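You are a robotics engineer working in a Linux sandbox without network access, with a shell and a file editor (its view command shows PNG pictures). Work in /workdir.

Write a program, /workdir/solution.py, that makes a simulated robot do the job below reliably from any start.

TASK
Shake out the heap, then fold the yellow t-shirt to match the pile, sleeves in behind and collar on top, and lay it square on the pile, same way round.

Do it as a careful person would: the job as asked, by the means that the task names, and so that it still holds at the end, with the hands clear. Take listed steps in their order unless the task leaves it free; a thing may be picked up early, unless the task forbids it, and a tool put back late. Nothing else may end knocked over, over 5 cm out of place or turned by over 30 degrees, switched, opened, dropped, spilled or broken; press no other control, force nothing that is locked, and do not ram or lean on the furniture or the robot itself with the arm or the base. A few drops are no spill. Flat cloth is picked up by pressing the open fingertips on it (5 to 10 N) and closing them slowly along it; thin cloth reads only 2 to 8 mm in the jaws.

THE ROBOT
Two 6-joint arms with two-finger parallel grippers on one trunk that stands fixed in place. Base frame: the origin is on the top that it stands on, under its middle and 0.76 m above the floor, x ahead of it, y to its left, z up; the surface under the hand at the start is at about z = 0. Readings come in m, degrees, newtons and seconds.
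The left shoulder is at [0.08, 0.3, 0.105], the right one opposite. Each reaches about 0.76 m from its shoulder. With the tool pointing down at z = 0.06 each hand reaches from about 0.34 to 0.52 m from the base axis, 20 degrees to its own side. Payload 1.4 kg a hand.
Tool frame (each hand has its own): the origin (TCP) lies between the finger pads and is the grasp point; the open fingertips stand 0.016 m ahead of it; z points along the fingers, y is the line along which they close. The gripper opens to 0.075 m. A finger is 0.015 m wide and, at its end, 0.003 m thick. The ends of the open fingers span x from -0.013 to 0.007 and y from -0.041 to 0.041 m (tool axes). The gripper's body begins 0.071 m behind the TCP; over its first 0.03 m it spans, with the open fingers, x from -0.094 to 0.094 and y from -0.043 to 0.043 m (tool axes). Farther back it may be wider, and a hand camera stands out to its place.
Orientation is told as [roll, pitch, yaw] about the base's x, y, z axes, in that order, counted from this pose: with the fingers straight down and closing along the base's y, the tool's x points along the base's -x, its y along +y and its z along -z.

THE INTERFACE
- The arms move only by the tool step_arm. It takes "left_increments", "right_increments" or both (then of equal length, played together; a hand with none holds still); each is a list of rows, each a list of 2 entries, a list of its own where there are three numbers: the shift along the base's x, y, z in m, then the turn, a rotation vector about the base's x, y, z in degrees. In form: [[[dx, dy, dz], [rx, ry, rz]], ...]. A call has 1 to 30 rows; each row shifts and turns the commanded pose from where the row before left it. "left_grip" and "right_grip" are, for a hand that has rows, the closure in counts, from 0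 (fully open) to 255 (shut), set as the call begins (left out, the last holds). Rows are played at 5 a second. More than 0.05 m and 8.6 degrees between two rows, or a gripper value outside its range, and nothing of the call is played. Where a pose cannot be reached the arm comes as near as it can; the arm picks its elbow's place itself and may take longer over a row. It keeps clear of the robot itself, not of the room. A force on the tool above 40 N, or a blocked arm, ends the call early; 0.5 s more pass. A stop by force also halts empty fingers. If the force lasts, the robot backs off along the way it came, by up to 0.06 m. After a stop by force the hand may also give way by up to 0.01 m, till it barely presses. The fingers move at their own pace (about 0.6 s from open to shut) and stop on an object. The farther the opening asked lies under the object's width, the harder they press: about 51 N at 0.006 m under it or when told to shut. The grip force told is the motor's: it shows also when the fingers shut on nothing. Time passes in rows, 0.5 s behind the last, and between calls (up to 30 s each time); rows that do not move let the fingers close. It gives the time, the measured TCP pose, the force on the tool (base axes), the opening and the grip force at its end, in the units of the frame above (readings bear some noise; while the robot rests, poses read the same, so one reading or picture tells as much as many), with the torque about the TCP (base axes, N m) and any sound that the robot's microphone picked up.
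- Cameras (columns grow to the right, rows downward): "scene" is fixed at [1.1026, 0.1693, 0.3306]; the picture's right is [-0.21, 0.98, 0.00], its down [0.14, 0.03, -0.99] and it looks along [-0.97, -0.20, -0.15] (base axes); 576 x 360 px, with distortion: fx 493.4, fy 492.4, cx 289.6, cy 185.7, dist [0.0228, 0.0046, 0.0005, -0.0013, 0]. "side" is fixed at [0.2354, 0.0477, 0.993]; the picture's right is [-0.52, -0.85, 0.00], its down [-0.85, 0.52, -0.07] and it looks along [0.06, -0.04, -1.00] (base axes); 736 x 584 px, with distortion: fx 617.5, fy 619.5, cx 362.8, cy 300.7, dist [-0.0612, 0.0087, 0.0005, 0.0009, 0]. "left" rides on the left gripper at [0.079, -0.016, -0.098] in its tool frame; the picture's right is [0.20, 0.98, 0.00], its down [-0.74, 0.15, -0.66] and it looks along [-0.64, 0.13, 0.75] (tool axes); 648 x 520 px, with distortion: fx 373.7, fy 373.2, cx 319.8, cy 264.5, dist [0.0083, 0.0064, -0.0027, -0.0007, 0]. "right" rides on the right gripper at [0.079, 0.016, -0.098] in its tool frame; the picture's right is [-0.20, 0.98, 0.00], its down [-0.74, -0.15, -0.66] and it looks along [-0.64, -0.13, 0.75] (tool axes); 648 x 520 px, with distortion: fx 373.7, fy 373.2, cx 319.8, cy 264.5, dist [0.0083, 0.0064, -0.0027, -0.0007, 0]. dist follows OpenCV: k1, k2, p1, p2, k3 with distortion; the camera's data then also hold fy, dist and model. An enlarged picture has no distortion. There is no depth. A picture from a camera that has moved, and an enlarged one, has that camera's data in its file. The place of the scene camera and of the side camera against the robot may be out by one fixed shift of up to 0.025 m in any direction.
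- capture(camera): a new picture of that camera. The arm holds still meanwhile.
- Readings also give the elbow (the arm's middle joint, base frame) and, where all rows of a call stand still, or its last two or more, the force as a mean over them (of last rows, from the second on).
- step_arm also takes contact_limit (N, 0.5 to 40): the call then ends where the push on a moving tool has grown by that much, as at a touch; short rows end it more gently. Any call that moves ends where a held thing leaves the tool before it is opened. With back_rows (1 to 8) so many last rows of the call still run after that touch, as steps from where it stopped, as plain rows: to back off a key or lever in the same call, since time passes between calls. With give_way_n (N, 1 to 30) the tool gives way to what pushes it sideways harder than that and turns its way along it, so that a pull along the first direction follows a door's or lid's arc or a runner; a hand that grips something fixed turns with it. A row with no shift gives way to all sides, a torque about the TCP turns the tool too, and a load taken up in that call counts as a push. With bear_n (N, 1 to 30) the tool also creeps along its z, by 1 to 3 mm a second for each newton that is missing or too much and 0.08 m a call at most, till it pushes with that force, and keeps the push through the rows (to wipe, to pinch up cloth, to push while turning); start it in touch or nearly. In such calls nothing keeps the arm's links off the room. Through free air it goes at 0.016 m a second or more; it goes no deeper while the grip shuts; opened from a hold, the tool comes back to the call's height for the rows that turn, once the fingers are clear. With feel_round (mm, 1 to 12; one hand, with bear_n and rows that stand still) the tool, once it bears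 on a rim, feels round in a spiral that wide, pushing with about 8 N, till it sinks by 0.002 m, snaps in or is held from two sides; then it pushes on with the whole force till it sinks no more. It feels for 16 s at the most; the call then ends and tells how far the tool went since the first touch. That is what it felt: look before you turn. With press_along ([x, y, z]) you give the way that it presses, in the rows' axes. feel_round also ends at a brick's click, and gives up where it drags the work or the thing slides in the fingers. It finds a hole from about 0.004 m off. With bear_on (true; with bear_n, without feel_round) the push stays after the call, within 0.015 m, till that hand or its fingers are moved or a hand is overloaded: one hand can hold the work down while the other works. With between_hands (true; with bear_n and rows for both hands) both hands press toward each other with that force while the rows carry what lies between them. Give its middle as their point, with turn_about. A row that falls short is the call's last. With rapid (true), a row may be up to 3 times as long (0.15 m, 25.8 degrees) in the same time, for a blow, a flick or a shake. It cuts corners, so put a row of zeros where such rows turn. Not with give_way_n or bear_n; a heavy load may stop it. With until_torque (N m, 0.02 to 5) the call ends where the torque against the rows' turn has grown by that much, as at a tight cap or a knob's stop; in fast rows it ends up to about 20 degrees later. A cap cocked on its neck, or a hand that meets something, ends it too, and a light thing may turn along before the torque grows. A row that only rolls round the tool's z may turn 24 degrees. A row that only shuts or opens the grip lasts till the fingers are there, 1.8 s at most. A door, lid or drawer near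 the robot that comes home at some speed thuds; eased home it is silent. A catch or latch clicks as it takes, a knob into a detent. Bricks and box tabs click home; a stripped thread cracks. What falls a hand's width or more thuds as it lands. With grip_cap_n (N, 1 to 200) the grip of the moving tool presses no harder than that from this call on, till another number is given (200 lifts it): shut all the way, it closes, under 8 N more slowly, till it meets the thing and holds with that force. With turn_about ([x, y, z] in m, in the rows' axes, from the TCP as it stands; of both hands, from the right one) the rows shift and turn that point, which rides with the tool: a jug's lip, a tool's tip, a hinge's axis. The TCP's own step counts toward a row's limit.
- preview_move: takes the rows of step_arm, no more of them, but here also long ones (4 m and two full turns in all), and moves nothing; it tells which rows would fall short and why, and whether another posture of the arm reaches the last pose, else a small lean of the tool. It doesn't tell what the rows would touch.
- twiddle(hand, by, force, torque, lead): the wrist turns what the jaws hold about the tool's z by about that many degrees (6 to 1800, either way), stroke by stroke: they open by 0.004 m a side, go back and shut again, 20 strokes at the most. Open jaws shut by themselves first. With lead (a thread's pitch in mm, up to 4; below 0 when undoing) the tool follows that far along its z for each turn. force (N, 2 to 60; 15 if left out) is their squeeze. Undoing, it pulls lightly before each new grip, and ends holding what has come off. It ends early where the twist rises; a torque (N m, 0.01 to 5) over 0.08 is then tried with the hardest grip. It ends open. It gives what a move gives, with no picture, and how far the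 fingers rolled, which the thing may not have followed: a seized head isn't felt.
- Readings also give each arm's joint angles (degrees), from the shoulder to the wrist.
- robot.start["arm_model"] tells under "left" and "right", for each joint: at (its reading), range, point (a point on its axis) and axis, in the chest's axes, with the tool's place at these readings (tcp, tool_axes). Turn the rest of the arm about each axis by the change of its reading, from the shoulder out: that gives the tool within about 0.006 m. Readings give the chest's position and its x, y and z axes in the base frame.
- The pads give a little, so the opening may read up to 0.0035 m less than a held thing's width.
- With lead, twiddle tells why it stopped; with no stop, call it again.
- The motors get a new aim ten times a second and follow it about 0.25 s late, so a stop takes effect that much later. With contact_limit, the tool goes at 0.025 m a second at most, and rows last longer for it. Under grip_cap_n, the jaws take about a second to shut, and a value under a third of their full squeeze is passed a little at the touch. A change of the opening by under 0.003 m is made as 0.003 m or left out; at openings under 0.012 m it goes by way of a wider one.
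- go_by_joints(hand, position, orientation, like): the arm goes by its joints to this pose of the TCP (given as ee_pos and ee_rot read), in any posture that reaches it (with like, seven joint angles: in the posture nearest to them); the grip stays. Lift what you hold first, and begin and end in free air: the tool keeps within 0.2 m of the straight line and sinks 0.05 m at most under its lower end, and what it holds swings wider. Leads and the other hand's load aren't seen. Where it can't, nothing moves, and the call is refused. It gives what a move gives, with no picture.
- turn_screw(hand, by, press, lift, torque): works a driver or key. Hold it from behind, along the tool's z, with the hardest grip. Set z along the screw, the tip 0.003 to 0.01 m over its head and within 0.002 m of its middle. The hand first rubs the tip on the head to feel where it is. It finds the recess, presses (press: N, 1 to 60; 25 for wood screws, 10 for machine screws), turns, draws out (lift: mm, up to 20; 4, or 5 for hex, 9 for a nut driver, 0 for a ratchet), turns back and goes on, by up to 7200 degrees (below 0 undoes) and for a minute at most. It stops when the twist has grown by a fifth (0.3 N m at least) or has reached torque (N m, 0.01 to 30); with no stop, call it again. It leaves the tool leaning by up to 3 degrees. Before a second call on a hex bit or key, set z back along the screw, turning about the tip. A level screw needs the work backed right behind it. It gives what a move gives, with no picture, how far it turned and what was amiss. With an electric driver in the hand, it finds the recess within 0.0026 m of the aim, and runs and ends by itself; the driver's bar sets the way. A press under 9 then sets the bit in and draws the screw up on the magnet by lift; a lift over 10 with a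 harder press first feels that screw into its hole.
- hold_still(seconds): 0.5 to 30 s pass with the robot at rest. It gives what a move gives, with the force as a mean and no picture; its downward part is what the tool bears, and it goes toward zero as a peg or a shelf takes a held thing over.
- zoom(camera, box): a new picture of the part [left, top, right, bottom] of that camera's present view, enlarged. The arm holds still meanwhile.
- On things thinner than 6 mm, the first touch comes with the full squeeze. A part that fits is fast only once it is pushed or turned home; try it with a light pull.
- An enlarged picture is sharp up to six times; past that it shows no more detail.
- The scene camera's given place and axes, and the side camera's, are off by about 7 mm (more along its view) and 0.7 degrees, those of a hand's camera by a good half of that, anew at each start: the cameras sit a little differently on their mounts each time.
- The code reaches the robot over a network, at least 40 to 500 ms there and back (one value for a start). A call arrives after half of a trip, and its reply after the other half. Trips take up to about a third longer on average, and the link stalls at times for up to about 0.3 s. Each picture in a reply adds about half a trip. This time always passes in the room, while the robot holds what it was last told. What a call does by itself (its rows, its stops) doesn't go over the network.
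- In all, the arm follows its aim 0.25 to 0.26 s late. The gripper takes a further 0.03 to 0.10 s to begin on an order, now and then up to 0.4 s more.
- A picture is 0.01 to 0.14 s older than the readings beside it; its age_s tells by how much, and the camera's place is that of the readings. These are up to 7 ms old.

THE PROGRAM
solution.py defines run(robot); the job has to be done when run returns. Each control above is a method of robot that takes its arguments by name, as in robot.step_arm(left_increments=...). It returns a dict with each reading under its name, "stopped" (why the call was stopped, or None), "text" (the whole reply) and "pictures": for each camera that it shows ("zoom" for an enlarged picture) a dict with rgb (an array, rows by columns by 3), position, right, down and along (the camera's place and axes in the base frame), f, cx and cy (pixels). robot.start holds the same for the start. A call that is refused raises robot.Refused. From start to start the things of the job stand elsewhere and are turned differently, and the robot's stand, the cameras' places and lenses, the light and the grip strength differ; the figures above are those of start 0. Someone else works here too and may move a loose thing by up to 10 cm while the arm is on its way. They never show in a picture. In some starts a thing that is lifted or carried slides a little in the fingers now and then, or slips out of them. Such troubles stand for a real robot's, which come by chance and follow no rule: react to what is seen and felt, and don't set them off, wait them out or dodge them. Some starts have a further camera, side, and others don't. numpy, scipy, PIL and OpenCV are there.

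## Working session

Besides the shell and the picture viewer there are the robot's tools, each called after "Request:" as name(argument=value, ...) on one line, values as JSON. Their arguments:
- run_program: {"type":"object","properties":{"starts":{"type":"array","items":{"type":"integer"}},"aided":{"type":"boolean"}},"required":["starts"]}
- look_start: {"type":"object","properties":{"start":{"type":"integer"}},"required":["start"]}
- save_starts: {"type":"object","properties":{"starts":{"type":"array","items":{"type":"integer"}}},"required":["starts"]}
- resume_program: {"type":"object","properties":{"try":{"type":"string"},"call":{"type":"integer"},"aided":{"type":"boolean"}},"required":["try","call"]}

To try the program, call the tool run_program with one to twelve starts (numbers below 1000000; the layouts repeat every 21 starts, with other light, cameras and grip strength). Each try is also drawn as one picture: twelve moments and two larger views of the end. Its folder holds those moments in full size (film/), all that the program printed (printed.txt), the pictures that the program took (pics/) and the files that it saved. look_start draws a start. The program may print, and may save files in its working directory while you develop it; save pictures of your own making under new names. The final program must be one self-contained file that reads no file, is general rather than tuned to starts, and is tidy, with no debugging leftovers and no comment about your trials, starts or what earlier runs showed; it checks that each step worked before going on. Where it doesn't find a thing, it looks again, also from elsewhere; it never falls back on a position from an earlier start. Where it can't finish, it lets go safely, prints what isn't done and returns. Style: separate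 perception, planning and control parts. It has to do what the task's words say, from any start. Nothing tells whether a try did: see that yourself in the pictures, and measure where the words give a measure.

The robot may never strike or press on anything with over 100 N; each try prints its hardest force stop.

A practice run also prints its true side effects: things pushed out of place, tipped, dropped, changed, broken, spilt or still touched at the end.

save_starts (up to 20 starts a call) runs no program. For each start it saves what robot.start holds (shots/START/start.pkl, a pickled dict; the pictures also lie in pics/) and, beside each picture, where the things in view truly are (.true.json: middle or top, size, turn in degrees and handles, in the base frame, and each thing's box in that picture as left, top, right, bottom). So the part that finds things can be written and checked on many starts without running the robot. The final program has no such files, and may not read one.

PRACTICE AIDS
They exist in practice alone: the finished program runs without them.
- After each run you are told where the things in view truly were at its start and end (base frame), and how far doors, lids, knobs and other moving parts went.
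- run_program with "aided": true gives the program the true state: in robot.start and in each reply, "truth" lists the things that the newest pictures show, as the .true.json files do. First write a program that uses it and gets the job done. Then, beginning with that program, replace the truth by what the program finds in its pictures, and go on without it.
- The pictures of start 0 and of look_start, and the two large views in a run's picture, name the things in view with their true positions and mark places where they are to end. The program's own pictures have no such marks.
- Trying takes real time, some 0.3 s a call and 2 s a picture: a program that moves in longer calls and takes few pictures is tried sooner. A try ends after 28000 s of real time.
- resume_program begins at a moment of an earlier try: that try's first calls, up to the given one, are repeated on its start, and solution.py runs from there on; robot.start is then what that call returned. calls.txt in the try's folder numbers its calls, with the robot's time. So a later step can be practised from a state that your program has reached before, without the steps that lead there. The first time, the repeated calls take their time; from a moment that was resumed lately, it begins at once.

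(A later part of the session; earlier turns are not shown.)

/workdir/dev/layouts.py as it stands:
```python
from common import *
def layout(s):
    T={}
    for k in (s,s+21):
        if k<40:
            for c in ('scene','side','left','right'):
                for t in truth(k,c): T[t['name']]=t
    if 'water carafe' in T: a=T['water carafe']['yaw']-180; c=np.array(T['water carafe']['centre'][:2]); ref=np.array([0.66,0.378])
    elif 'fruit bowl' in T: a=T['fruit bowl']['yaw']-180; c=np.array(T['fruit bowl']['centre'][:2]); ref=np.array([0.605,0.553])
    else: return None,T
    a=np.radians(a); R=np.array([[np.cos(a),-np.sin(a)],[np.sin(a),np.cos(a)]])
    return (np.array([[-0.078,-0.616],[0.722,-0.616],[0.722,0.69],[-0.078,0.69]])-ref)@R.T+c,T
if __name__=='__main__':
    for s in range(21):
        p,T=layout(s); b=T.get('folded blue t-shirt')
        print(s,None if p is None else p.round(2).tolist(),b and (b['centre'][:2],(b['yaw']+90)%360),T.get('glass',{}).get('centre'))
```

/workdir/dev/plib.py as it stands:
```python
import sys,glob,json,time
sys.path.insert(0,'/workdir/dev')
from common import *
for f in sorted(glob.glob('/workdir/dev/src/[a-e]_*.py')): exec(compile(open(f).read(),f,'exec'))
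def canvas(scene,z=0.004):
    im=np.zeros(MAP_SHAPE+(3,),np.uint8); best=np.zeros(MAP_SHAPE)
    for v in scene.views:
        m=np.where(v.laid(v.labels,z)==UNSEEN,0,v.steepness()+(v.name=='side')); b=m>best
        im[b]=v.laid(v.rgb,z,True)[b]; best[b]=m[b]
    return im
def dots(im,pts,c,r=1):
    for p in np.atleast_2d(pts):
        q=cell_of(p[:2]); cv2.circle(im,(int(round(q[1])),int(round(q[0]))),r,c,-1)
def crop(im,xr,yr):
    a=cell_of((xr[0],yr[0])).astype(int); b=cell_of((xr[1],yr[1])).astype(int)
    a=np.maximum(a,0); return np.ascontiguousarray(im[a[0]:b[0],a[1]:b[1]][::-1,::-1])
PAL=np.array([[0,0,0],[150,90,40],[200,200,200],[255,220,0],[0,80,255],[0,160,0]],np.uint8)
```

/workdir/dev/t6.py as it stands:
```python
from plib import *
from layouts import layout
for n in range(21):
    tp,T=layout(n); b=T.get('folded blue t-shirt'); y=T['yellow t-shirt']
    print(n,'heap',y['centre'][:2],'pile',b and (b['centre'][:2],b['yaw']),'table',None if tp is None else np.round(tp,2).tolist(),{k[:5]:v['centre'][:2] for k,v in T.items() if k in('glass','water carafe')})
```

View /workdir/dev/out/m.png

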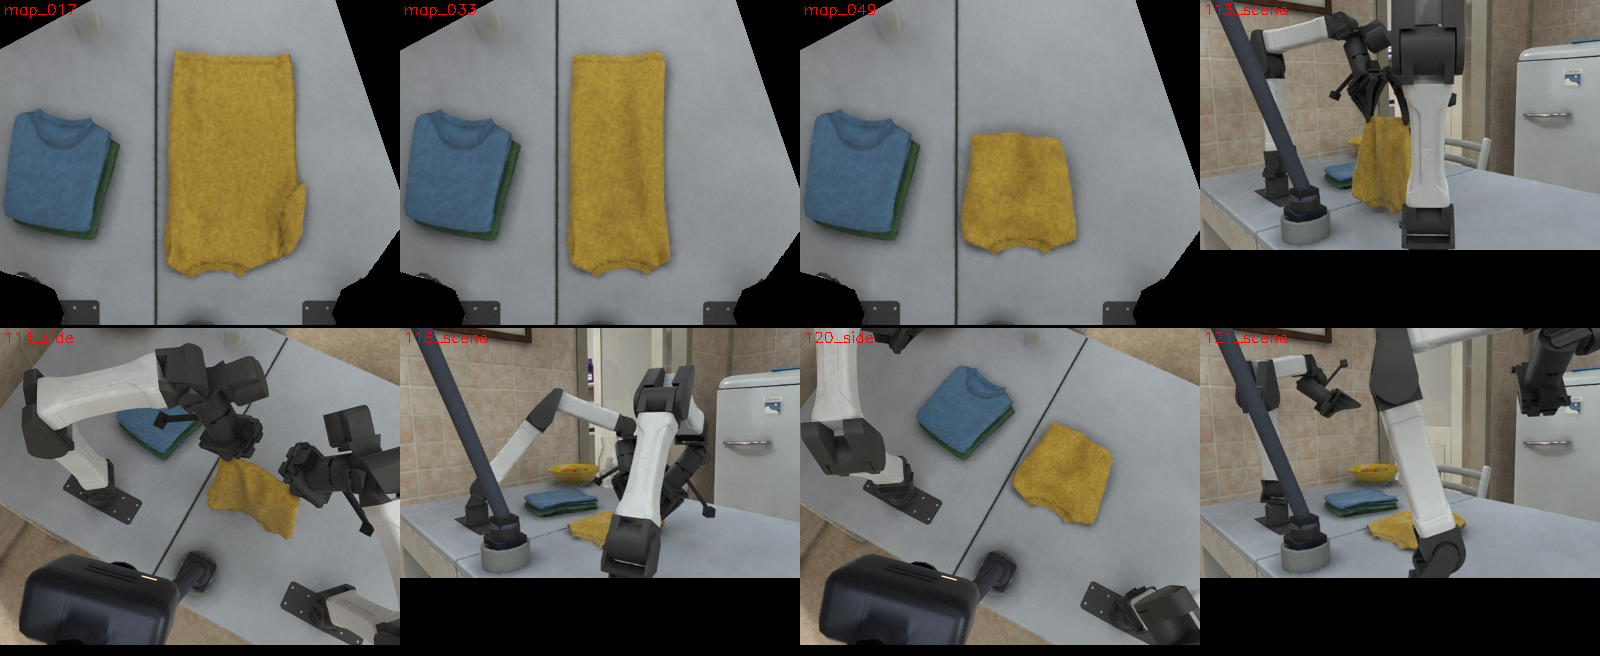

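```bash
cd /workdir/dev; cat src/b_perception.py
```

```text
# ======================================================================================
# Perception
# ======================================================================================

CELL = 0.002                                # the maps' grid; rows run along x, columns along y
MAP_ORIGIN, MAP_SHAPE = vec(-0.1, -0.7), (540, 700)
CLOTH_Z = 0.004

# Half the shirt's outline: u from the collar's tips toward the hem, t from the middle.
TOP_EDGE = [(0.015, 0), (0.012, 0.035), (0.0, 0.054), (0.010, 0.064), (0.037, 0.137)]
SLEEVE = [(0.037, 0.137), (0.066, 0.195), (0.102, 0.252), (0.188, 0.207), (0.185, 0.168)]
BODY = [(0.185, 0.168), (0.45, 0.153), (0.45, 0)]
SHIRT_LENGTH = 0.45
FOLDED = TOP_EDGE[:4] + [(0.022, 0.093), (0.213, 0.083), (0.222, 0.074), (0.223, 0)]
FOLDED_LENGTH, PILE_TOP = 0.223, 0.042

COLLAR_SHOWS, FRONT_SHOWS = 2.65, 0.052
PILE_BERTH = 0.035

UNSEEN, OTHER, TABLE, SHIRT, PILE_BLUE, PILE_GREEN = range(6)


def mirrored(half):
    """Both halves of an outline that begins or ends on the middle line."""
    half = np.array(half, float)
    return np.vstack([half[::-1] * (1, -1), half])


SHIRT_OUTLINE = resample(mirrored(TOP_EDGE + SLEEVE[1:] + BODY[1:]), 0.006)
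FOLDED_OUTLINE = resample(mirrored(FOLDED), 0.006)


def cell_of(xy):
    return (np.asarray(xy) - MAP_ORIGIN) / CELL


def place_of(cells):
    return np.asarray(cells) * CELL + MAP_ORIGIN


MAP_PLACES = place_of(np.moveaxis(np.indices(MAP_SHAPE), 0, -1)).astype(np.float32)


def sample(grid, xy):
    """A map's values at these places."""
    cells = np.moveaxis(cell_of(xy), -1, 0)
    return ndimage.map_coordinates(grid, cells, order=1, mode="nearest", output=np.float32)


def disc(radius):
    return cv2.getStructuringElement(cv2.MORPH_ELLIPSE, (2 * radius + 1,) * 2)


def grown(mask, radius):
    return cv2.dilate(mask.astype(np.uint8), disc(radius)) > 0


def opened(mask, radius):
    return cv2.morphologyEx(mask.astype(np.uint8), cv2.MORPH_OPEN, disc(radius)) > 0


def closed(mask, radius):
    return cv2.morphologyEx(mask.astype(np.uint8), cv2.MORPH_CLOSE, disc(radius)) > 0


def depth_in(mask):
    """The distance from a mask's border in cells: positive inside, negative outside."""
    inside = cv2.distanceTransform(mask.astype(np.uint8), cv2.DIST_L2, 5)
    outside = cv2.distanceTransform((~mask).astype(np.uint8), cv2.DIST_L2, 5)
    return np.clip(np.where(mask, inside - 0.5, 0.5 - outside), -1e3, 1e3)


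def border_of(mask):
    """The outer border of a mask's largest patch, as (row, column), in order."""
    contours = cv2.findContours(mask.astype(np.uint8), cv2.RETR_EXTERNAL, cv2.CHAIN_APPROX_NONE)[0]
    return max(contours, key=cv2.contourArea)[:, 0, ::-1].astype(float)


def classify(rgb):
    """What each pixel shows, by its colour against the grey of the table."""
    log = np.log(cv2.GaussianBlur(rgb, (0, 0), 0.7).astype(np.float32) + 6)
    red, yellow, light = log[..., 0] - log[..., 1], log[..., 1] - log[..., 2], log[..., 1]
    grey = (np.abs(red) < 0.15) & (yellow > -0.22) & (yellow < 0.12) & (light > math.log(95))
    if grey.mean() > 0.03:
        red, yellow = red - np.median(red[grey]), yellow - np.median(yellow[grey])
    labels = np.full(light.shape, OTHER, np.uint8)
    labels[(np.abs(red) < 0.09) & (red + yellow < 0.13) & (yellow > -0.14)] = TABLE
    labels[(red < -0.2) & (yellow < -0.1)] = PILE_BLUE
    labels[(red < -0.17) & (yellow > 0.05)] = PILE_GREEN
    labels[(yellow > 0.58) & (red > 0.02) & (red < 0.5) & (yellow > 1.9 * red)] = SHIRT
    return labels


class View:
    """One picture, with the geometry that lays it on the table."""

    def __init__(self, name, picture, bodies=(), shift=(0, 0)):
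        self.name, self.rgb = name, picture["rgb"]
        self.position = np.asarray(picture["position"], float)
        self.axes = np.array([picture[k] for k in ("right", "down", "along")], float)
        self.focal = vec(picture["f"], picture.get("fy") or picture["f"])
        self.centre = vec(picture["cx"], picture["cy"])
        dist = picture.get("dist")
        self.dist = np.zeros(5) if dist is None else np.asarray(dist, float)
        self.labels = classify(self.rgb)
        for body in bodies:
            self._hide(body)
        self.position = self.position + at(shift, 0)

    def _hide(self, body):
        """Marks what a part of the robot may cover as unseen, unless it is plainly cloth."""
        body = body[(body - self.position) @ self.axes[2] > 0.02]
        if len(body) > 2:
            cover = np.zeros(self.labels.shape, np.uint8)
            cv2.fillConvexPoly(cover, cv2.convexHull(self.pixels(body).astype(np.int32)), 1)
            self.labels[(cover > 0) & (self.labels < SHIRT)] = UNSEEN

    def camera(self, change=None):
        """The camera's place and axes after a small turn (degrees) and shift."""
        if change is None:
            return self.position, self.axes
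        turn = Rotation.from_rotvec(change[:3], degrees=True).as_matrix()
        return self.position + change[3:], self.axes @ turn.T

    def pixels(self, points, change=None):
        position, axes = self.camera(change)
        d = (points - position) @ axes.T
        depth = np.maximum(d[..., 2], 1e-3)
        x, y = np.clip(d[..., 0] / depth, -3, 3), np.clip(d[..., 1] / depth, -3, 3)
        k1, k2, p1, p2, _ = self.dist
        r2 = x * x + y * y
        scale = 1 + k1 * r2 + k2 * r2 * r2
        return np.stack([x * scale + 2 * p1 * x * y + p2 * (r2 + 2 * x * x),
                         y * scale + 2 * p2 * x * y + p1 * (r2 + 2 * y * y)], -1) * self.focal + self.centre

    def rays(self, pixels):
        matrix = np.array([[self.focal[0], 0, self.centre[0]], [0, self.focal[1], self.centre[1]], [0, 0, 1]])
        flat = cv2.undistortPoints(np.asarray(pixels, float).reshape(-1, 1, 2), matrix, self.dist)[:, 0]
        return np.c_[flat, np.ones(len(flat))]

    def ground(self, rays, z, change=None):
        position, axes = self.camera(change)
        d = rays @ axes
        return position + d * ((z - position[2]) / np.minimum(d[:, 2], -0.05))[:, None]

    def laid(self, image, z, smooth=False):
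        """An image of this picture's size, laid on the map at this height."""
        step = 10
        coarse = place_of(np.moveaxis(np.indices(np.array(MAP_SHAPE) // step), 0, -1) * step + (step - 1) / 2)
        uv = self.pixels(np.dstack([coarse, np.full(coarse.shape[:2], z)])).astype(np.float32)
        uv = cv2.resize(uv, MAP_SHAPE[::-1], interpolation=cv2.INTER_LINEAR)
        return cv2.remap(image, uv[..., 0], uv[..., 1], cv2.INTER_LINEAR if smooth else cv2.INTER_NEAREST)

    def steepness(self):
        """For each cell of the map, the sine of the angle under which the camera sees it."""
        return self.position[2] / np.hypot(norm(MAP_PLACES - self.position[:2]), self.position[2])


def patch_near(mask, place, least_area):
    """The patch of a mask that lies nearest to a place, or None."""
    count, index, stats, centres = cv2.connectedComponentsWithStats(opened(mask, 1).astype(np.uint8))
    large = [k for k in range(1, count) if stats[k, cv2.CC_STAT_AREA] * CELL ** 2 >= least_area]
    if not large:
        return None
    return index == min(large, key=lambda k: norm(place_of(centres[k, ::-1]) - place))


def shirt_in(labels, place):
    """The shirt's silhouette on a map of labels: the yellow patch near the place, holes filled."""
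    patch = patch_near(closed(labels == SHIRT, 2), place, 0.006)
    if patch is None or norm(MAP_PLACES[patch].mean(0) - place) > 0.42:
        return None
    return ndimage.binary_fill_holes(patch)


def align(views, place):
    """Corrects the hand cameras' poses so that all views agree on the shirt's outline."""
    marks = []
    for view in views:
        labels = view.laid(view.labels, CLOTH_Z)
        shirt = shirt_in(labels, place)
        if shirt is None:
            continue
        known = ~grown(labels == UNSEEN, 3)
        border = border_of(shirt).astype(int)
        border = border[known[tuple(border.T)]][::4]
        if len(border) > 15:
            rays = view.rays(view.pixels(np.c_[place_of(border), np.full(len(border), CLOTH_Z)]))
            marks.append((view, rays, depth_in(shirt) * CELL, known.astype(np.float32)))
    loose = [view for view, *_ in marks if view.name in HANDS]
    if len(marks) < 2:
        return
    spread = vec(2.5, 2.5, 2.5, 0.006, 0.006, 0.006)

    def misfit(x, scale):
        change = {view: x[6 * k:6 * k + 6] * spread for k, view in enumerate(loose)}
        terms = [x]
        for view, rays, _, _ in marks:
            points = view.ground(rays, CLOTH_Z, change.get(view))
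            for other, _, depth, known in marks:
                if other is not view:
                    position, axes = other.camera(change.get(other))
                    seen_at = other.ground((points - position) @ axes.T, CLOTH_Z)[:, :2]
                    gap = (sample(depth, seen_at) - CELL / 2) / scale
                    terms.append(np.arctan(gap) * sample(known, seen_at))
        return np.concatenate(terms)

    x = np.zeros(6 * len(loose))
    for scale in (0.02, 0.005):
        x = optimize.least_squares(misfit, x + 1e-3, args=(scale,), max_nfev=10,
                                   jac=lambda x, scale: slopes(misfit, x, scale)).x
    for k, view in enumerate(loose):
        view.position, view.axes = view.camera(x[6 * k:6 * k + 6] * spread)


def slopes(function, x, *args):
    here = function(x, *args)
    return np.stack([(function(x + 0.02 * e, *args) - here) / 0.02 for e in np.eye(len(x))], -1)


class Scene:
    """The views of one moment, merged into a map of the table."""

    def __init__(self, views, place):
        self.views = views
        self.labels, self.light = self.merged(CLOTH_Z)
        self.shirt = shirt_in(self.labels, place)
        if self.shirt is not None:
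            self.depth = depth_in(self.shirt) * CELL
            self.points = MAP_PLACES[self.shirt].astype(float)
            self.centre, self.area = self.points.mean(0), len(self.points) * CELL ** 2
            self.border = place_of(border_of(self.shirt))
            self.seen = sample(grown(self.labels == UNSEEN, 3), self.border) < 0.5

    def merged(self, z):
        """Labels and brightness at this height, each cell from the view that sees it best."""
        labels, light = np.zeros(MAP_SHAPE, np.uint8), np.zeros(MAP_SHAPE, np.float32)
        best = np.zeros(MAP_SHAPE)
        for view in self.views:
            own = view.laid(view.labels, z)
            merit = np.where(own == UNSEEN, 0, view.steepness() + (view.name == "side"))
            better = merit > best
            labels[better], best[better] = own[better], merit[better]
            light[better] = view.laid(view.rgb.mean(2).astype(np.float32), z, smooth=True)[better]
        return labels, light

    def whole(self):
        return self.shirt is not None and self.seen.mean() > 0.985


def smooth_border(scene):
    """The silhouette's border in even steps of one cell."""
    border = ndimage.gaussian_filter1d(scene.border, 1.0, axis=0, mode="wrap")
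    return resample(np.vstack([border, border[:1]]), CELL)[:-1]


Corner = namedtuple("Corner", "merit place inward edges")


def corners_of(scene, reach=0.028):
    """The silhouette's sharp corners, best first: (merit, place, inward direction, its two edges)."""
    border, n = smooth_border(scene), int(reach / CELL)
    back, ahead = np.roll(border, n, 0) - border, np.roll(border, -n, 0) - border
    cosine = (back * ahead).sum(1) / (norm(back) * norm(ahead) + 1e-9)
    crooked = np.zeros(len(border))
    for sign, chord in ((1, back), (-1, ahead)):
        for k in range(3, n - 1, 2):
            d = np.roll(border, sign * k, 0) - border
            off = np.abs(d[:, 0] * chord[:, 1] - d[:, 1] * chord[:, 0]) / (norm(chord) + 1e-9)
            crooked = np.maximum(crooked, off)
    convex = sample(scene.depth, border + (back + ahead) / 3) > 0
    seen = sample(grown(scene.labels == UNSEEN, 4), border) < 0.5
    merit = np.minimum(cosine, 0.05) - 90 * crooked + 6 * norm(border - scene.centre)
    peaks = (cosine == ndimage.maximum_filter1d(cosine, n, mode="wrap")) & (cosine > -0.7) & convex & seen
    found = []
    for i in np.flatnonzero(peaks):
        edges = back[i] / norm(back[i]), ahead[i] / norm(ahead[i])
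        found.append(Corner(merit[i], border[i], angle_of(edges[0] + edges[1]), [angle_of(e) for e in edges]))
    return sorted(found, key=lambda corner: -corner.merit)


def fitted(scene, outline, frame, scale=0.006):
    """The frame near this one in which an outline lies best on the silhouette's border."""
    def gaps(x):
        moved = Frame(frame.origin + x[:2] * 0.01, frame.angle + x[2] * 3)
        return np.arctan(sample(scene.depth, moved.world(outline)) / scale)

    x = optimize.least_squares(gaps, np.zeros(3), jac=lambda x: slopes(gaps, x), max_nfev=20).x
    return Frame(frame.origin + x[:2] * 0.01, frame.angle + x[2] * 3)


Collar = namedtuple("Collar", "frame merit front")


def find_collar(scene):
    """The stretch of the silhouette's border that is most like the collar: a hollow arc between
    two tips, with a seam behind it."""
    border, shade = smooth_border(scene), shade_of(scene.light, scene.shirt)
    way = np.roll(border, -2, 0) - np.roll(border, 2, 0)
    inward = way[:, ::-1] * (1, -1) / (norm(way)[:, None] + 1e-9)
    inward *= np.sign(np.mean(sample(scene.depth, border + 0.006 * inward)))
    middle = (np.roll(border, 6, 0) + np.roll(border, -6, 0)) / 2
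    pointed = np.clip(((middle - border) * inward).sum(1) / 0.005, 0, 1)
    seams = np.array([sample(shade, border + d * inward) for d in np.arange(0.009, 0.0165, 0.0015)])
    best = (-math.inf, None)
    for length in range(44, 64, 2):
        index = (np.arange(len(border))[:, None] + np.arange(length + 1)) % len(border)
        arcs = border[index] - border[index[:, :1]]
        width = norm(arcs[:, -1])[:, None] + 1e-9
        along = arcs[:, -1] / width
        across = along[:, ::-1] * (1, -1)
        across *= np.sign((across * inward[index[:, length // 2]]).sum(1))[:, None]
        bow = 1 - (2 * np.einsum("npi,ni->np", arcs, along) / width - 1) ** 2
        offset = np.einsum("npi,ni->np", arcs, across)
        hollow = (offset * bow).sum(1) / ((bow * bow).sum(1) + 1e-9)
        rough = (offset - hollow[:, None] * bow).std(1)
        seam = np.percentile(seams[:, index[:, 7:-7]], 35, axis=2).max(0)
        merit = (np.clip(seam / 0.03, -1, 1.3) + np.minimum(hollow / 0.01, 1) - np.maximum(hollow - 0.022, 0) / 0.01
                 + 0.6 * (pointed[index[:, 0]] + pointed[index[:, -1]]) - rough / 0.003)
        i = merit.argmax()
        if merit[i] > best[0]:
            best = (merit[i], Frame(border[index[i, [0, -1]]].mean(0), angle_of(across[i])))
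    merit, frame = best
    return Collar(frame, merit, neckline_strength(shade, frame))


Folded = namedtuple("Folded", "frame seen misfit sure")


def find_folded(mask, hidden, light):
    """A folded shirt's frame, the share of its outline that is seen, the misfit there, and
    whether its neckline bears the direction out."""
    depth, known = depth_in(mask) * CELL, (~grown(hidden, 3)).astype(np.float32)
    middle = vec(FOLDED_LENGTH / 2, 0)

    def frame_at(x):
        return Frame(Frame(x[:2] * 0.01, x[2] * 3).world(-middle), x[2] * 3)

    def gaps(x):
        outline = frame_at(x).world(FOLDED_OUTLINE)
        seen = sample(known, outline)
        return np.r_[np.arctan(sample(depth, outline) / 0.008) * seen, 0.6 * (1 - seen)]

    shade, fits = shade_of(light, mask), []
    for angle in range(0, 360, 30):
        fit = optimize.least_squares(gaps, vec(*MAP_PLACES[mask].mean(0) * 100, angle / 3),
                                     jac=lambda x: slopes(gaps, x), max_nfev=15)
        fits.append((fit.cost, frame_at(fit.x)))
    fits = [(cost, frame, neckline_strength(shade, frame)) for cost, frame in sorted(fits, key=lambda f: f[0])[:6]]
    _, frame, neckline = min(fits, key=lambda fit: fit[0] - 500 * min(fit[2], 0.04))
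    outline = frame.world(FOLDED_OUTLINE)
    seen = sample(known, outline) > 0.5
    misfit = np.abs(sample(depth, outline[seen])).mean() if seen.any() else math.inf
    return Folded(frame, seen.mean(), misfit, neckline > 0.025)


def find_pile(scene):
    """The pile's top shirt, or None."""
    labels, light = scene.merged(PILE_TOP - 0.004)
    top = patch_near(closed(labels == PILE_BLUE, 2), vec(0.35, 0), 0.012)
    if top is None:
        return None
    return find_folded(ndimage.binary_fill_holes(top), (labels == UNSEEN) | (labels == SHIRT), light)


def shade_of(light, mask):
    """How much darker each cell of a garment is than the cloth around it."""
    inner = (~grown(~mask, 2)).astype(np.float32)
    log = np.log(light + 5)
    near, far = (cv2.GaussianBlur(log * inner, (0, 0), s) / (cv2.GaussianBlur(inner, (0, 0), s) + 1e-4)
                 for s in (0.8, 4))
    return (far - near) * inner


def neckline_strength(shade, frame):
    """How plainly the deep front neckline shows below the collar's tips at this frame."""
    a = np.radians(np.linspace(-62, 62, 30))
    depth, width, aside = (g[..., None] for g in np.meshgrid(
        np.arange(0.048, 0.076, 0.002), (0.056, 0.062, 0.068), np.arange(-0.008, 0.009, 0.004)))
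    arcs = np.stack([depth * np.cos(a), width * np.sin(a) + aside], -1)
    return float(np.median(sample(shade, frame.world(arcs)), -1).max())


def border_place(scene, start, way, length):
    """The place that far along the silhouette's border from a start, and the inward direction there."""
    border = smooth_border(scene)
    i = norm(border - start).argmin()
    sense = 1 if (border[(i + 8) % len(border)] - border[i - 8]) @ way > 0 else -1
    i += sense * round(length / CELL)
    behind, here, ahead = (border[(i + k) % len(border)] for k in (-8, 0, 8))
    return here, max((angle_of(ahead - behind) + turn for turn in (90, -90)),
                     key=lambda a: sample(scene.depth, here + 0.01 * unit(a)[None])[0])


def inward_at(scene, place):
    """The direction in which one gets deepest into the silhouette from a place."""
    ways = np.array([unit(angle) for angle in range(0, 360, 15)])
    return ways[sample(scene.depth, place + 0.015 * ways).argmax()]


def filling(outline, step=0.01):
    """Points that fill an outline evenly."""
    outline = np.asarray(outline, np.float32)
    grid = np.stack(np.meshgrid(*(np.arange(lo + step / 2, hi, step)
                                  for lo, hi in zip(outline.min(0), outline.max(0)))), -1).reshape(-1, 2)
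    return grid[[cv2.pointPolygonTest(outline, tuple(map(float, p)), False) > 0 for p in grid]]


SHIRT_FILLING = filling(SHIRT_OUTLINE)
Flat = namedtuple("Flat", "frame body sleeves stray")


def find_flat(scene, collar):
    """How well the silhouette is that of the shirt spread out: its frame, the shares of the body and
    of the two sleeves that are there, and the area outside the pattern."""
    u, t = SHIRT_OUTLINE[:, 0], np.abs(SHIRT_OUTLINE[:, 1])
    outline = np.vstack([SHIRT_OUTLINE[u > 0.22]] + 4 * [SHIRT_OUTLINE[(u < 0.03) & (t < 0.07)]])
    toward_hem = angle_of(scene.centre - collar.frame.origin)
    frame = fitted(scene, outline, Frame(collar.frame.origin, toward_hem), 0.01)
    there = sample(scene.depth, frame.world(SHIRT_FILLING)) > -0.004
    u, t = SHIRT_FILLING.T
    sleeves = [there[(u < 0.19) & (side * t > 0.165)].mean() for side in (1, -1)]
    body = there[np.abs(t) < 0.15].mean()
    return Flat(frame, body, sleeves, max(0.0, scene.area - there.sum() * 0.01 ** 2))


def offset_seen(depth, view, label, place, z):
    """How far a close view shows a patch near a place from where a map has it, and the misfit left."""
    half, search, band = 40, 25, 0.008
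    labels = view.laid(view.labels, z)
    near = np.clip(depth_in(closed(labels == label, 2)) * CELL, -band, band)
    weight = ~grown(labels == UNSEEN, 4) * np.exp(-0.5 * (norm(MAP_PLACES - place) / 0.04) ** 2)
    row, column = np.round(cell_of(place)).astype(int)

    def window(grid, size):
        return cv2.getRectSubPix(grid.astype(np.float32), (2 * size + 1,) * 2, (float(column), float(row)))

    weight = window(weight, half)
    cost = cv2.matchTemplate(window(np.clip(depth, -band, band), half + search), window(near, half),
                             cv2.TM_SQDIFF, mask=np.sqrt(weight)) / (weight.sum() + 1e-6)
    offsets = (search - np.moveaxis(np.indices(cost.shape), 0, -1)) * CELL
    best = np.unravel_index((cost + 0.003 * norm(offsets) ** 2).argmin(), cost.shape)
    return offsets[best], math.sqrt(max(cost[best], 0))


class Room:
    """What is known of the table: where its top ends and where the pile and other things stand."""

    def __init__(self):
        self.labels = np.zeros(MAP_SHAPE, np.uint8)
        self.edge = self.pile = None

    def learn(self, scene):
        fresh = scene.labels != UNSEEN
        if scene.shirt is not None:
            fresh &= ~grown(scene.shirt, 4)
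        self.labels[fresh] = scene.labels[fresh]
        beyond = opened(closed((self.labels == OTHER) | (self.labels == SHIRT), 2), 10)
        self.edge = -depth_in(beyond) * CELL
        self.pile = -depth_in(opened(closed(self.labels >= PILE_BLUE, 3), 5)) * CELL

    def pile_place(self):
        return MAP_PLACES[self.pile < 0].mean(0) if (self.pile < 0).any() else None

    def free(self, places):
        """Whether the fingers can be set on the table at these places."""
        return (sample(self.edge, places) > 0.015) & (sample(self.pile, places) > PILE_BERTH)

    def hazard(self, places):
        """How bad it is for cloth to lie at these places."""
        return (np.clip((0.015 - sample(self.edge, places)) / 0.03, 0, 4)
                + 1.5 * np.clip((0.015 - sample(self.pile, places)) / 0.03, 0, 2))
```

```bash
cd /workdir/dev; cat src/d_control.py src/e_job.py src/z_hooks.py build.py
```

```text
# ======================================================================================
# Control
# ======================================================================================

STILL = [[0, 0, 0], [0, 0, 0]]
HOVER, PINCH_FORCE, EMPTY = 0.05, 6, 0.0008
STROKE = (0.03, 0, -0.07)


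class Unfinished(Exception):
    """The job cannot be carried on."""


class Arms:
    """Moves the two arms and keeps their latest readings."""

    def __init__(self, robot):
        self.robot, self.reading = robot, robot.start
        self.waypoint = {}

    def pose(self, hand):
        rot = Rotation.from_euler("xyz", self.reading[hand + "_ee_rot"], degrees=True).as_matrix() @ DOWN
        return Pose(np.array(self.reading[hand + "_ee_pos"]) + rot @ TIP, rot)

    def opening(self, hand):
        return self.reading[hand + "_grip_width"]

    def holding(self, hands):
        return all(self.opening(hand) > EMPTY for hand in hands)

    def step(self, rows, opening=None, **options):
        """Plays rows for one hand or both; False if something stopped them."""
        if opening is not None:
            options.update({hand + "_grip": round(255 * (1 - opening / 0.075)) for hand in rows})
        for first in range(0, len(next(iter(rows.values()))), 30):
            self.reading = self.robot.step_arm(**{hand + "_increments": rows[hand][first:first + 30]
                                                  for hand in rows}, **options)
            if self.reading["stopped"]:
                return False
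        return True

    def play(self, paths, opening=None, rapid=False, pause=0):
        """Goes through poses, one row for each unless the step to it is too long for that."""
        longest, widest = (0.11, 22) if rapid else (0.049, 8.4)
        rows = {hand: [STILL] * pause for hand in paths}
        here = {hand: self.pose(hand) for hand in paths}
        for poses in zip(*paths.values()):
            steps = {}
            for hand, pose in zip(paths, poses):
                steps[hand] = (pose.tip - pose.rot @ TIP - here[hand].tip + here[hand].rot @ TIP,
                               Rotation.from_matrix(pose.rot @ here[hand].rot.T).as_rotvec(degrees=True))
                here[hand] = pose
            count = max(1, *(math.ceil(max(norm(d) / longest, norm(w) / widest)) for d, w in steps.values()))
            for hand, (d, w) in steps.items():
                rows[hand] += [[(d / count).tolist(), (w / count).tolist()]] * count
        return self.step(rows, opening, **({"rapid": True} if rapid else {}))

    def travel(self, goals, opening=None):
        """Goes briskly through free air to each hand's poses in turn, with the joints turning evenly."""
        paths = {hand: [] for hand in goals}
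        here = {hand: self.pose(hand) for hand in goals}
        for poses in zip(*goals.values()):
            ends = {hand: (joints_for(hand, *here[hand])[0], joints_for(hand, *pose)[0])
                    for hand, pose in zip(goals, poses)}
            count = max(math.ceil(max(np.abs(b - a).max() / 15, norm(pose.tip - here[hand].tip) / 0.07))
                        for (hand, (a, b)), pose in zip(ends.items(), poses))
            for (hand, (a, b)), pose in zip(ends.items(), poses):
                lowest = min(here[hand].tip[2], pose.tip[2], 0.13)
                for q in np.linspace(a, b, count + 1)[1:-1]:
                    tip, rot = links(hand, q)[-1]
                    paths[hand].append(leant(hand, at(tip, max(tip[2], lowest)), rot))
                paths[hand].append(pose)
                here[hand] = pose
        return self.play(paths, opening, rapid=True)

    def park(self):
        """Raises both hands, shut, to where their cameras look down on the table."""
        goals = {hand: [links(hand, LOOK_JOINTS[hand])[-1]] for hand in HANDS}
        for _ in range(2):
            away = {hand: poses for hand, poses in goals.items()
                    if norm(self.pose(hand).tip - poses[0].tip) > 0.03 or self.opening(hand) > 0.005}
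            if away:
                self.travel(away, 0.0)

    def hover(self, grips, opening):
        """Brings the open fingers over their grips; False if they do not get there."""
        goals = {hand: [drawn_back(hand, pose_of(raised(grip, HOVER)), 0.08), leant(hand, *pose_of(raised(grip, HOVER)))]
                 for hand, grip in grips.items()}
        self.travel(goals, opening)
        return self.arrived({hand: poses[-1] for hand, poses in goals.items()}, 0.03)

    def pinch(self, grips):
        """Presses the fingertips on the cloth, closes them along it and raises it a little."""
        near = {hand: Pose(grip[:3] - 0.012 * pose_of(grip).rot[:, 2], pose_of(grip).rot)
                for hand, grip in grips.items()}
        for _ in range(2):
            self.play({hand: [pose] for hand, pose in near.items()})
            if all(norm((self.pose(hand).tip - pose.tip)[:2]) < 0.005 for hand, pose in near.items()):
                break
        self.step({hand: [STILL] * 4 for hand in grips}, bear_n=PINCH_FORCE)
        self.step({hand: [STILL] * 3 for hand in grips}, 0.0, bear_n=PINCH_FORCE)
        self.step({hand: [[[0, 0, 0.025], [0, 0, 0]]] for hand in grips})
        self.waypoint.update(grips)
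        return self.holding(grips)

    def carry(self, legs, step):
        """Carries the cloth through waypoints in steps of at most this length, for as long as either
        hand has it; False if a hand loses it or does not arrive."""
        paths = {hand: [] for hand in legs}
        here = {hand: np.r_[self.pose(hand).tip, self.waypoint[hand][3:]] for hand in legs}
        for waypoints in zip(*legs.values()):
            count = max(math.ceil(max(norm((w - here[hand])[:3]) / step, norm((w - here[hand])[3:]) / 8, 0.1))
                        for hand, w in zip(legs, waypoints))
            for hand, waypoint in zip(legs, waypoints):
                paths[hand] += [leant(hand, *pose_of(w)) for w in np.linspace(here[hand], waypoint, count + 1)[1:]]
                here[hand] = waypoint
        self.waypoint.update(here)
        for _ in range(3):
            self.play(paths)
            if self.arrived({hand: path[-1] for hand, path in paths.items()}, 0.02):
                return self.holding(legs)
            if not any(self.holding([hand]) for hand in legs):
                break
            gaps = sum(norm([pose.tip for pose in path] - self.pose(hand).tip) for hand, path in paths.items())
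            paths = {hand: path[gaps.argmin():] for hand, path in paths.items()}
        return False

    def arrived(self, poses, within):
        return all(norm(self.pose(hand).tip - pose.tip) < within for hand, pose in poses.items())

    def shake(self, hands):
        stroke = vec(*STROKE)
        rows = [[stroke.tolist(), [0, 0, 0]], STILL, [(-stroke).tolist(), [0, 0, 0]], STILL] * 2
        return self.step({hand: rows for hand in hands}, rapid=True) and self.holding(hands)

    def release(self, hands):
        """Opens the fingers a little and draws them up out of the cloth."""
        paths = {}
        for hand in hands:
            clear = leant(hand, self.pose(hand).tip + vec(0, 0, 0.035), self.pose(hand).rot)
            paths[hand] = [clear] + [drawn_back(hand, clear, up) for up in (0.03, 0.06)]
        self.play(paths, 0.026, pause=3)


class Eyes:
    """Takes the pictures and keeps what they have taught about the room and the fixed camera."""

    def __init__(self, robot, arms):
        self.robot, self.arms = robot, arms
        self.fixed = ["side"] if "side" in robot.start["pictures"] else []
        self.shift = np.zeros(2)
        self.shirt_place = vec(0.3, 0)
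        self.room = Room()

    def view(self, camera):
        picture = self.robot.capture(camera=camera)["pictures"][camera]
        bodies = []
        for hand in HANDS:
            bodies += finger_bodies(self.arms.pose(hand), self.arms.opening(hand))
            if hand != camera:
                bodies += arm_bodies(hand, self.arms.pose(hand))
        return View(camera, picture, bodies, self.shift if camera == "side" else (0, 0))

    def look(self, survey=False):
        """The table as it is now, with the hands out of the way."""
        self.arms.park()
        views = [self.view(camera) for camera in self.fixed]
        scene = Scene(views, self.shirt_place)
        if survey or not scene.whole():
            views = views + [self.view(hand) for hand in HANDS]
            if not survey:
                align(views, self.shirt_place)
            wider = Scene(views, self.shirt_place)
            self.room.learn(wider)
            scene = scene if scene.whole() else wider
        if scene.shirt is None:
            raise Unfinished("the yellow t-shirt is not to be seen")
        self.room.learn(scene)
        self.shirt_place = scene.centre
        return scene

    def find_pile(self, scene):
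        """The frame of the pile's top shirt, from a hand's camera over it if the scene does not show it well."""
        pile = find_pile(scene) if len(scene.views) == len(self.fixed) else None
        for attempt in range(3):
            if pile is not None and pile.sure and pile.seen > 0.7 and pile.misfit < 0.005:
                return pile.frame
            target = self.room.pile_place() if pile is None else pile.frame.world((FOLDED_LENGTH / 2, 0))
            if target is None:
                target = Frame((0.1, 0), (40, -40, 0)[attempt]).world((0.45, 0))
            poses = {hand: viewpoint(hand, at(target, PILE_TOP)) for hand in HANDS}
            hand = min(HANDS, key=lambda hand: poses[hand][1])
            self.arms.park()
            self.arms.travel({hand: [poses[hand][0]]}, 0.075)
            views = [self.view(hand)]
            self.arms.step({hand: [STILL] * 3}, 0.0)
            pile = find_pile(Scene(views + [self.view(hand)], self.shirt_place))
        raise Unfinished("the pile is not to be seen")

    def offset(self, scene, hand, place):
        """Where the hovering hand's camera finds the cloth, from where the scene has it; None if
        the cloth there is no longer as it was."""
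        offset, misfit = offset_seen(scene.depth, self.view(hand), SHIRT, place, CLOTH_Z)
        if misfit > 0.0045 or norm(offset) > 0.045:
            return None
        if scene.views[0].name == "side":
            self.shift = self.shift + 0.4 * np.clip(offset, -0.02, 0.02)
        return offset


# ======================================================================================
# The job
# ======================================================================================

class Job:
    def __init__(self, robot):
        self.arms = Arms(robot)
        self.eyes = Eyes(robot, self.arms)
        self.room = self.eyes.room
        self.scene = None

    def perform(self, move):
        """Carries out a move and looks at what came of it; False if it was broken off."""
        done = self.handle(move)
        ends = np.mean([leg[-1][:2] for leg in move.legs[-1].values()], 0)
        self.eyes.shirt_place = (self.eyes.shirt_place + ends) / 2
        self.scene = self.eyes.look()
        return done

    def handle(self, move):
        arms, hands = self.arms, list(move.grips)
        if not arms.hover(move.grips, move.opening):
            return False
        shifts = {}
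        for hand, grip in move.grips.items():
            offset = self.eyes.offset(self.scene, hand, grip[:2])
            if offset is None:
                return False
            shifts[hand] = way(offset, 0, 0)
        grips = {hand: grip + shifts[hand] for hand, grip in move.grips.items()}
        if not arms.pinch(grips):
            missed = {hand: grips[hand] + way(0.008 * inward_at(self.scene, move.grips[hand][:2]), 0, 0)
                      for hand in hands if not arms.holding([hand])}
            arms.play({hand: [pose_of(raised(grip, 0.03))] for hand, grip in missed.items()}, move.opening, pause=2)
            arms.pinch(missed)
        held = arms.holding(hands)
        done = held
        for number, legs in enumerate(move.legs if held else []):
            if number and done:
                done = arms.shake(hands)
            if any(arms.holding([hand]) for hand in hands):
                done &= arms.carry({hand: [w + move.rides * shifts[hand] for w in leg] for hand, leg in legs.items()},
                                   move.step)
        arms.release(hands)
        return done

    def shake_out(self):
        """Gets the shirt flat on the table, back up and hem away from the robot, and gives its frame."""
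        history = []
        for _ in range(SPREAD_TRIES):
            scene, move = self.scene, None
            collar = find_collar(scene)
            shows, back_up = collar.merit > COLLAR_SHOWS, collar.front < FRONT_SHOWS
            turned = shows and back_up != (abs(wrap(collar.frame.angle)) < 90)
            if shows and not turned:
                flat = find_flat(scene, collar)
                if back_up and "shoulders" in history and flat.body > (GOOD_FLAT if history.count("shoulders") < 2 else 0.86):
                    return flat.frame
                if history[-2:] != ["shoulders"] * 2:
                    kind, move = "shoulders", plan_shake(scene, self.room, shoulder_edges(scene, collar))
            if move is None and history and not turned and history[-2:] != ["ends"] * 2 and (
                    history[-1] == "draw" or scene.area > 0.07):
                kind, move = "ends", plan_shake(scene, self.room, end_edges(scene, self.room))
            if move is None:
                favoured = vec(0, 0) if not history else vec(-4, 5 if turned or history[-1] == "draw" else -5)
                kind, move = "draw", plan_draw(scene, self.room, favoured)
            if move is None:
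                break
            history.append(kind)
            self.perform(move)
        raise Unfinished("the t-shirt would not lie flat")

    def fold_sides(self, frame):
        for side, part in ((1, "sleeve"), (1, "hem"), (-1, "sleeve"), (-1, "hem"), (1, "rest"), (-1, "rest")):
            for _ in range(2):
                move = plan_flap(self.scene, frame, self.room, side, part)
                if move is None or self.perform(move):
                    break

    def do(self):
        self.scene = self.eyes.look(survey=True)
        frame = self.shake_out()
        self.fold_sides(frame)
        self.perform(plan_halving(self.scene, frame))
        face_up = HALF_FOLD == "collar2"
        toward = frame.angle + (0 if face_up else 180)
        local = Frame(frame.origin, toward).local(self.scene.points)
        u = np.percentile(local[np.abs(local[:, 1]) < 0.04, 0], 0.5)
        t = np.mean(np.percentile(local[local[:, 0] < u + 0.06, 1], (2, 98)))
        pile = self.eyes.find_pile(self.scene)
        self.perform(plan_stacking(Frame(frame.origin, toward).world((u, t)), toward, face_up, pile))


SPREAD_TRIES, GOOD_FLAT = 8, 0.92


def run(robot):
    job = Job(robot)
    try:
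        job.do()
    except Unfinished as reason:
        print("Not done:", reason)


# ---- development hooks (not part of the final program)
import builtins, time as _time, os as _os, pickle as _pickle, traceback as _tb
def print(*a,**k):
    with open('log.txt','a') as f: builtins.print(*a,file=f)
def _r(x,n=3):
    if isinstance(x,Frame): return (_r(x.origin),round(wrap(x.angle),1))
    if isinstance(x,np.ndarray): return np.round(x,n).tolist()
    if isinstance(x,dict): return {k:_r(v,n) for k,v in x.items()}
    if isinstance(x,(tuple,list)): return [_r(v,n) for v in x]
    if isinstance(x,(float,np.floating)): return round(float(x),4)
    return x
class _Spy:
    def __init__(s,robot): s.r=robot; s.start=robot.start; s.Refused=robot.Refused; s.n=0; s.t0=_time.time(); s.truth={}; s.t=0
    def __getattr__(s,k): return getattr(s.r,k)
    def capture(s,camera):
        r=s.r.capture(camera=camera); s.n+=1
        for t in r.get('truth') or []: s.truth[t['name']]=t
        print('[%d] pic %s'%(s.n,camera)); return r
    def step_arm(s,**k):
        l=s.r.step_arm(**k); s.n+=1; s.t=l['time_s']
        names=[f.name for f in _tb.extract_stack()]; tag=[n for n in names if n in('park','hover','pinch','carry','shake','release','peer','stroke','push')]
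        o='[%d] %-7s t=%.1f w=%.0f'%(s.n,tag[-1] if tag else '',l['time_s'],_time.time()-s.t0)
        for h in HANDS:
            if h+'_increments' in k:
                R=Rotation.from_euler('xyz',l[h+'_ee_rot'],degrees=True).as_matrix()@DOWN
                o+=' |%s%d %s %s F%s g%s'%(h[0],len(k[h+'_increments']),_r(np.array(l[h+'_ee_pos'])+R@TIP),[round(v) for v in l[h+'_ee_rot']],[round(v) for v in l[h+'_wrist_force']],l[h+'_grip_width'])
        extra=[x for x in l['text'].split('\n') if x and not x.startswith(('time_s','left_','right_','chest','left joints','right joints','stops so far'))]
        print(o.replace(', ',','),('## '+str(extra)[:400]) if extra else '',('STOPPED '+str(l['stopped'])) if l['stopped'] else ''); return l
def _watch(name,show):
    f=globals()[name]
    def g(*a,**k):
        r=f(*a,**k); print('   ',name,str(show(r,a)).replace(', ',',')); return r
    globals()[name]=g
_mv=lambda r,a:([x for x in a if isinstance(x,(str,int))],r and (_r(r.grips),'->',{h:_r(l[-1]) for h,l in r.legs[-1].items()}))
for _n in list(globals()):
    if _n.startswith("plan_"): pass
    elif _n.startswith('find_') or _n in('offset_seen','roomiest'): _watch(_n,lambda r,a:_r(r))
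_look=Eyes.look
def _look2(self,*a,**k):
    sc=_look(self,*a,**k); spy=self.robot; y=spy.truth.get('yellow t-shirt')
    print('    LOOK %d views %d area %.4f centre %s shift %s'%(spy.n,len(sc.views),sc.area,_r(sc.centre),_r(self.shift)), y and 'TRUTH c %s top %s open %s neck %s'%(y['centre'],y['top_z'],y['lies_open'],y['neck']))
    im=np.zeros(MAP_SHAPE+(3,),np.uint8); best=np.zeros(MAP_SHAPE)
    for v in sc.views:
        m=np.where(v.laid(v.labels,CLOTH_Z)==UNSEEN,0,v.steepness()+(v.name=='side')); b=m>best
        im[b]=v.laid(v.rgb,CLOTH_Z,True)[b]; best[b]=m[b]
    cv2.imwrite('map_%03d.png'%spy.n,im[...,::-1])
    if spy.t>MAX_T: raise Unfinished('dev time limit')
    return sc
Eyes.look=_look2
_rel=Arms.release
def _rel2(self,hands):
    spy=self.robot
    if 'side' in spy.start['pictures']:
        v=View('side',spy.capture('side')['pictures']['side']); cv2.imwrite('pre_%03d.png'%spy.n,v.laid(v.rgb,CLOTH_Z,True)[...,::-1])
    if PRE_SCENE: spy.capture('scene')
    return _rel(self,hands)
Arms.release=_rel2
_shk=Arms.shake
def _shk2(self,hands):
    r=_shk(self,hands)
    if PRE_SCENE: self.robot.capture('scene')
    return r
Arms.shake=_shk2
PRE_SCENE=True
MAX_T=1e9
_run=run
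def run(robot):
    robot.start.setdefault('pictures',{})
    key='scene' in robot.start['pictures'] and str(robot.start['left_ee_pos'])+str(robot.start['right_ee_pos'])+str(np.round(robot.start['pictures']['scene']['position'],4).tolist())
    v=VARIANTS.get(key,{}); globals().update(v); print('variant',v,_os.getcwd())
    spy=_Spy(robot)
    try: _run(spy)
    except Exception: print(_tb.format_exc())
    for cam in ('scene',): spy.capture(cam)
    print('END',_r({k:{a:b for a,b in t.items() if a!='box'} for k,t in spy.truth.items() if 'shirt' in k}))
"""build.py [variants.py] [exps/x.py]: dev build with hooks; build.py final: clean build"""
import sys,glob,numpy as np
from common import load
src=''.join(open(f).read() for f in sorted(glob.glob('/workdir/dev/src/[a-e]_*.py')))
if sys.argv[1:]!=['final']:
    V={}; extra=''
    for a in sys.argv[1:]:
        if a.startswith('exps/'): extra+=open(a).read(); continue
        g={}; exec(open(a).read(),g)
        for s,v in g['V'].items():
            st=load(s); V[str(st['left_ee_pos'])+str(st['right_ee_pos'])+str(np.round(st['pictures']['scene']['position'],4).tolist())]=v
        assert len(V)==len(g['V'])
    src+=open('/workdir/dev/src/z_hooks.py').read()+'VARIANTS=%r\n'%V+extra
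open('/workdir/solution.py','w').write(src)
```

```bash
cd /workdir/dev; tail -12 ../runs/016_start2/calls.txt | cut -c1-150; tail -8 ../runs/016_start2/log.txt | cut -c1-700; python3 t6.py | cut -c1-220
```

```text
88 158.9 s step_arm
89 161.5 s step_arm
90 162.4 s step_arm
91 162.5 s capture
92 162.7 s capture
93 165.7 s step_arm
94 165.8 s capture
95 166.0 s capture
96 168.1 s step_arm
97 171.5 s step_arm
98 171.6 s capture
99 172.0 s capture
[45] pic scene
[46] pic side
[47] release t=168.1 w=436 |l6 [0.396,0.025,0.137] [-13,-34,-88] F[-7,2,-3] g0.0258 |r6 [0.39,-0.094,0.132] [12,-36,87] F[7,2,2] g0.0258  
[48] park    t=171.5 w=439 |l13 [0.354,0.296,0.34] [-6,55,132] F[1,4,4] g0.0 |r13 [0.354,-0.296,0.342] [8,56,-131] F[1,1,-1] g0.0  
[49] pic side
    LOOK 49 views 1 area 0.0453 centre [0.311, -0.037] shift [-0.008, -0.005] TRUTH c [0.312, -0.032, 0.016] top 0.043 open 0.29 neck [0.203, -0.038, 0.002]
[50] pic scene
END {'yellow t-shirt': {'name': 'yellow t-shirt', 'centre': [0.312, -0.032, 0.016], 'corners': [[0.212, -0.144, 0.009], [0.397, -0.117, 0.021], [0.405, 0.058, 0.029], [0.212, 0.073, 0.009]], 'top_z': 0.043, 'own_corners': [[0.233, 0.006, 0.008], [0.231, -0.083, 0.008], [0.253, -0.031, 0.007], [0.263, -0.027, 0.005]], 'lies_open': 0.29, 'neck': [0.203, -0.038, 0.002]}, 'folded blue t-shirt': {'name': 'folded blue t-shirt', 'centre': [0.34, 0.277, 0.031], 'size': [0.189, 0.229, 0.021], 'yaw': -100.0, 'tilt': 0, 'foot_top_z': [0.021, 0.042]}, 'folded green t-shirt': {'name': 'folded green t-shirt', 'centre': [0.336, 0.26, 0.01], 'size': [0.189, 0.229, 0.021], 'yaw': -102.0, 'tilt': 0, 'foot_top
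0 heap [0.313, 0.003] pile ([0.313, -0.337], 136.0) table [[-0.03, 0.63], [-0.59, 0.07], [0.33, -0.86], [0.9, -0.29]] {'glass': [0.074, -0.478], 'water': [0.154, -0.593]}
1 heap [0.291, -0.066] pile ([0.344, -0.373], 142.0) table [[-0.03, 0.56], [-0.59, -0.0], [0.33, -0.93], [0.9, -0.36]] {'glass': [0.082, -0.536], 'water': [0.154, -0.663]}
2 heap [0.205, 0.066] pile ([0.339, 0.272], -100.0) table [[-0.08, -0.62], [0.72, -0.62], [0.72, 0.69], [-0.08, 0.69]] {'glass': [0.635, 0.228], 'water': [0.66, 0.378]}
3 heap [0.361, -0.055] pile ([0.418, -0.363], 121.0) table [[0.04, 0.56], [-0.52, -0.0], [0.4, -0.93], [0.97, -0.36]] {'glass': [0.146, -0.525], 'water': [0.225, -0.663]}
4 heap [0.204, 0.036] pile ([0.324, 0.264], -67.0) table [[-0.08, -0.62], [0.72, -0.62], [0.72, 0.69], [-0.08, 0.69]] {'glass': [0.616, 0.263], 'water': [0.66, 0.378]}
5 heap [0.229, 0.043] pile ([0.299, 0.301], -70.0) table [[-0.08, -0.62], [0.72, -0.62], [0.72, 0.69], [-0.08, 0.69]] {'water': [0.66, 0.378], 'glass': [0.657, 0.221]}
6 heap [0.198, 0.059] pile ([0.307, 0.287], -88.0) table [[-0.08, -0.62], [0.72, -0.62], [0.72, 0.69], [-0.08, 0.69]] {'glass': [0.631, 0.273], 'water': [0.66, 0.378]}
7 heap [0.203, -0.036] pile ([0.342, -0.329], 128.0) table [[-0.03, 0.63], [-0.59, 0.07], [0.33, -0.86], [0.9, -0.29]] {'water': [0.154, -0.593], 'glass': [0.074, -0.514]}
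8 heap [0.425, 0.108] pile ([0.713, -0.03], 169.0) table [[-0.22, 0.38], [-0.22, -0.42], [1.09, -0.42], [1.09, 0.38]] {'glass': [0.66, -0.348], 'water': [0.778, -0.36]}
9 heap [0.233, 0.053] pile ([0.35, 0.301], -72.0) table [[-0.08, -0.62], [0.72, -0.62], [0.72, 0.69], [-0.08, 0.69]] {'glass': [0.648, 0.258], 'water': [0.66, 0.378]}
10 heap [0.165, 0.072] pile ([0.356, 0.271], -80.0) table [[-0.08, -0.62], [0.72, -0.62], [0.72, 0.69], [-0.08, 0.69]] {'water': [0.66, 0.378], 'glass': [0.665, 0.228]}
11 heap [0.292, 0.046] pile ([0.325, -0.281], 149.0) table [[-0.03, 0.63], [-0.59, 0.07], [0.33, -0.86], [0.9, -0.29]] {'water': [0.154, -0.593], 'glass': [0.058, -0.492]}
12 heap [0.287, -0.062] pile ([0.325, -0.364], 166.0) table [[-0.03, 0.56], [-0.59, -0.0], [0.33, -0.93], [0.9, -0.36]] {'glass': [0.075, -0.583], 'water': [0.154, -0.663]}
13 heap [0.249, 0.01] pile ([0.309, -0.342], 131.0) table [[-0.1, 0.63], [-0.66, 0.07], [0.26, -0.86], [0.83, -0.29]] {'glass': [0.016, -0.448], 'water': [0.083, -0.593]}
14 heap [0.453, 0.13] pile None table [[-0.22, 0.38], [-0.22, -0.42], [1.09, -0.42], [1.09, 0.38]] {'glass': [0.645, -0.332], 'water': [0.778, -0.36]}
15 heap [0.224, 0.02] pile ([0.319, 0.272], -105.0) table [[-0.08, -0.62], [0.72, -0.62], [0.72, 0.69], [-0.08, 0.69]] {'glass': [0.64, 0.277], 'water': [0.66, 0.378]}
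16 heap [0.364, 0.028] pile ([0.427, -0.306], 155.0) table [[0.04, 0.63], [-0.52, 0.07], [0.4, -0.86], [0.97, -0.29]] {'glass': [0.166, -0.472], 'water': [0.225, -0.593]}
17 heap [0.336, 0.003] pile ([0.359, -0.322], 149.0) table None {'glass': [0.164, -0.49]}
18 heap [0.346, -0.015] pile ([0.426, -0.307], 126.0) table [[0.04, 0.63], [-0.52, 0.07], [0.4, -0.86], [0.97, -0.29]] {'glass': [0.142, -0.511], 'water': [0.225, -0.593]}
19 heap [0.228, 0.044] pile ([0.338, 0.268], -95.0) table [[-0.08, -0.62], [0.72, -0.62], [0.72, 0.69], [-0.08, 0.69]] {'glass': [0.609, 0.256], 'water': [0.66, 0.378]}
20 heap [0.235, -0.056] pile ([0.325, -0.264], 134.0) table [[-0.03, 0.63], [-0.59, 0.07], [0.33, -0.86], [0.9, -0.29]] {'glass': [0.087, -0.5], 'water': [0.154, -0.593]}
```

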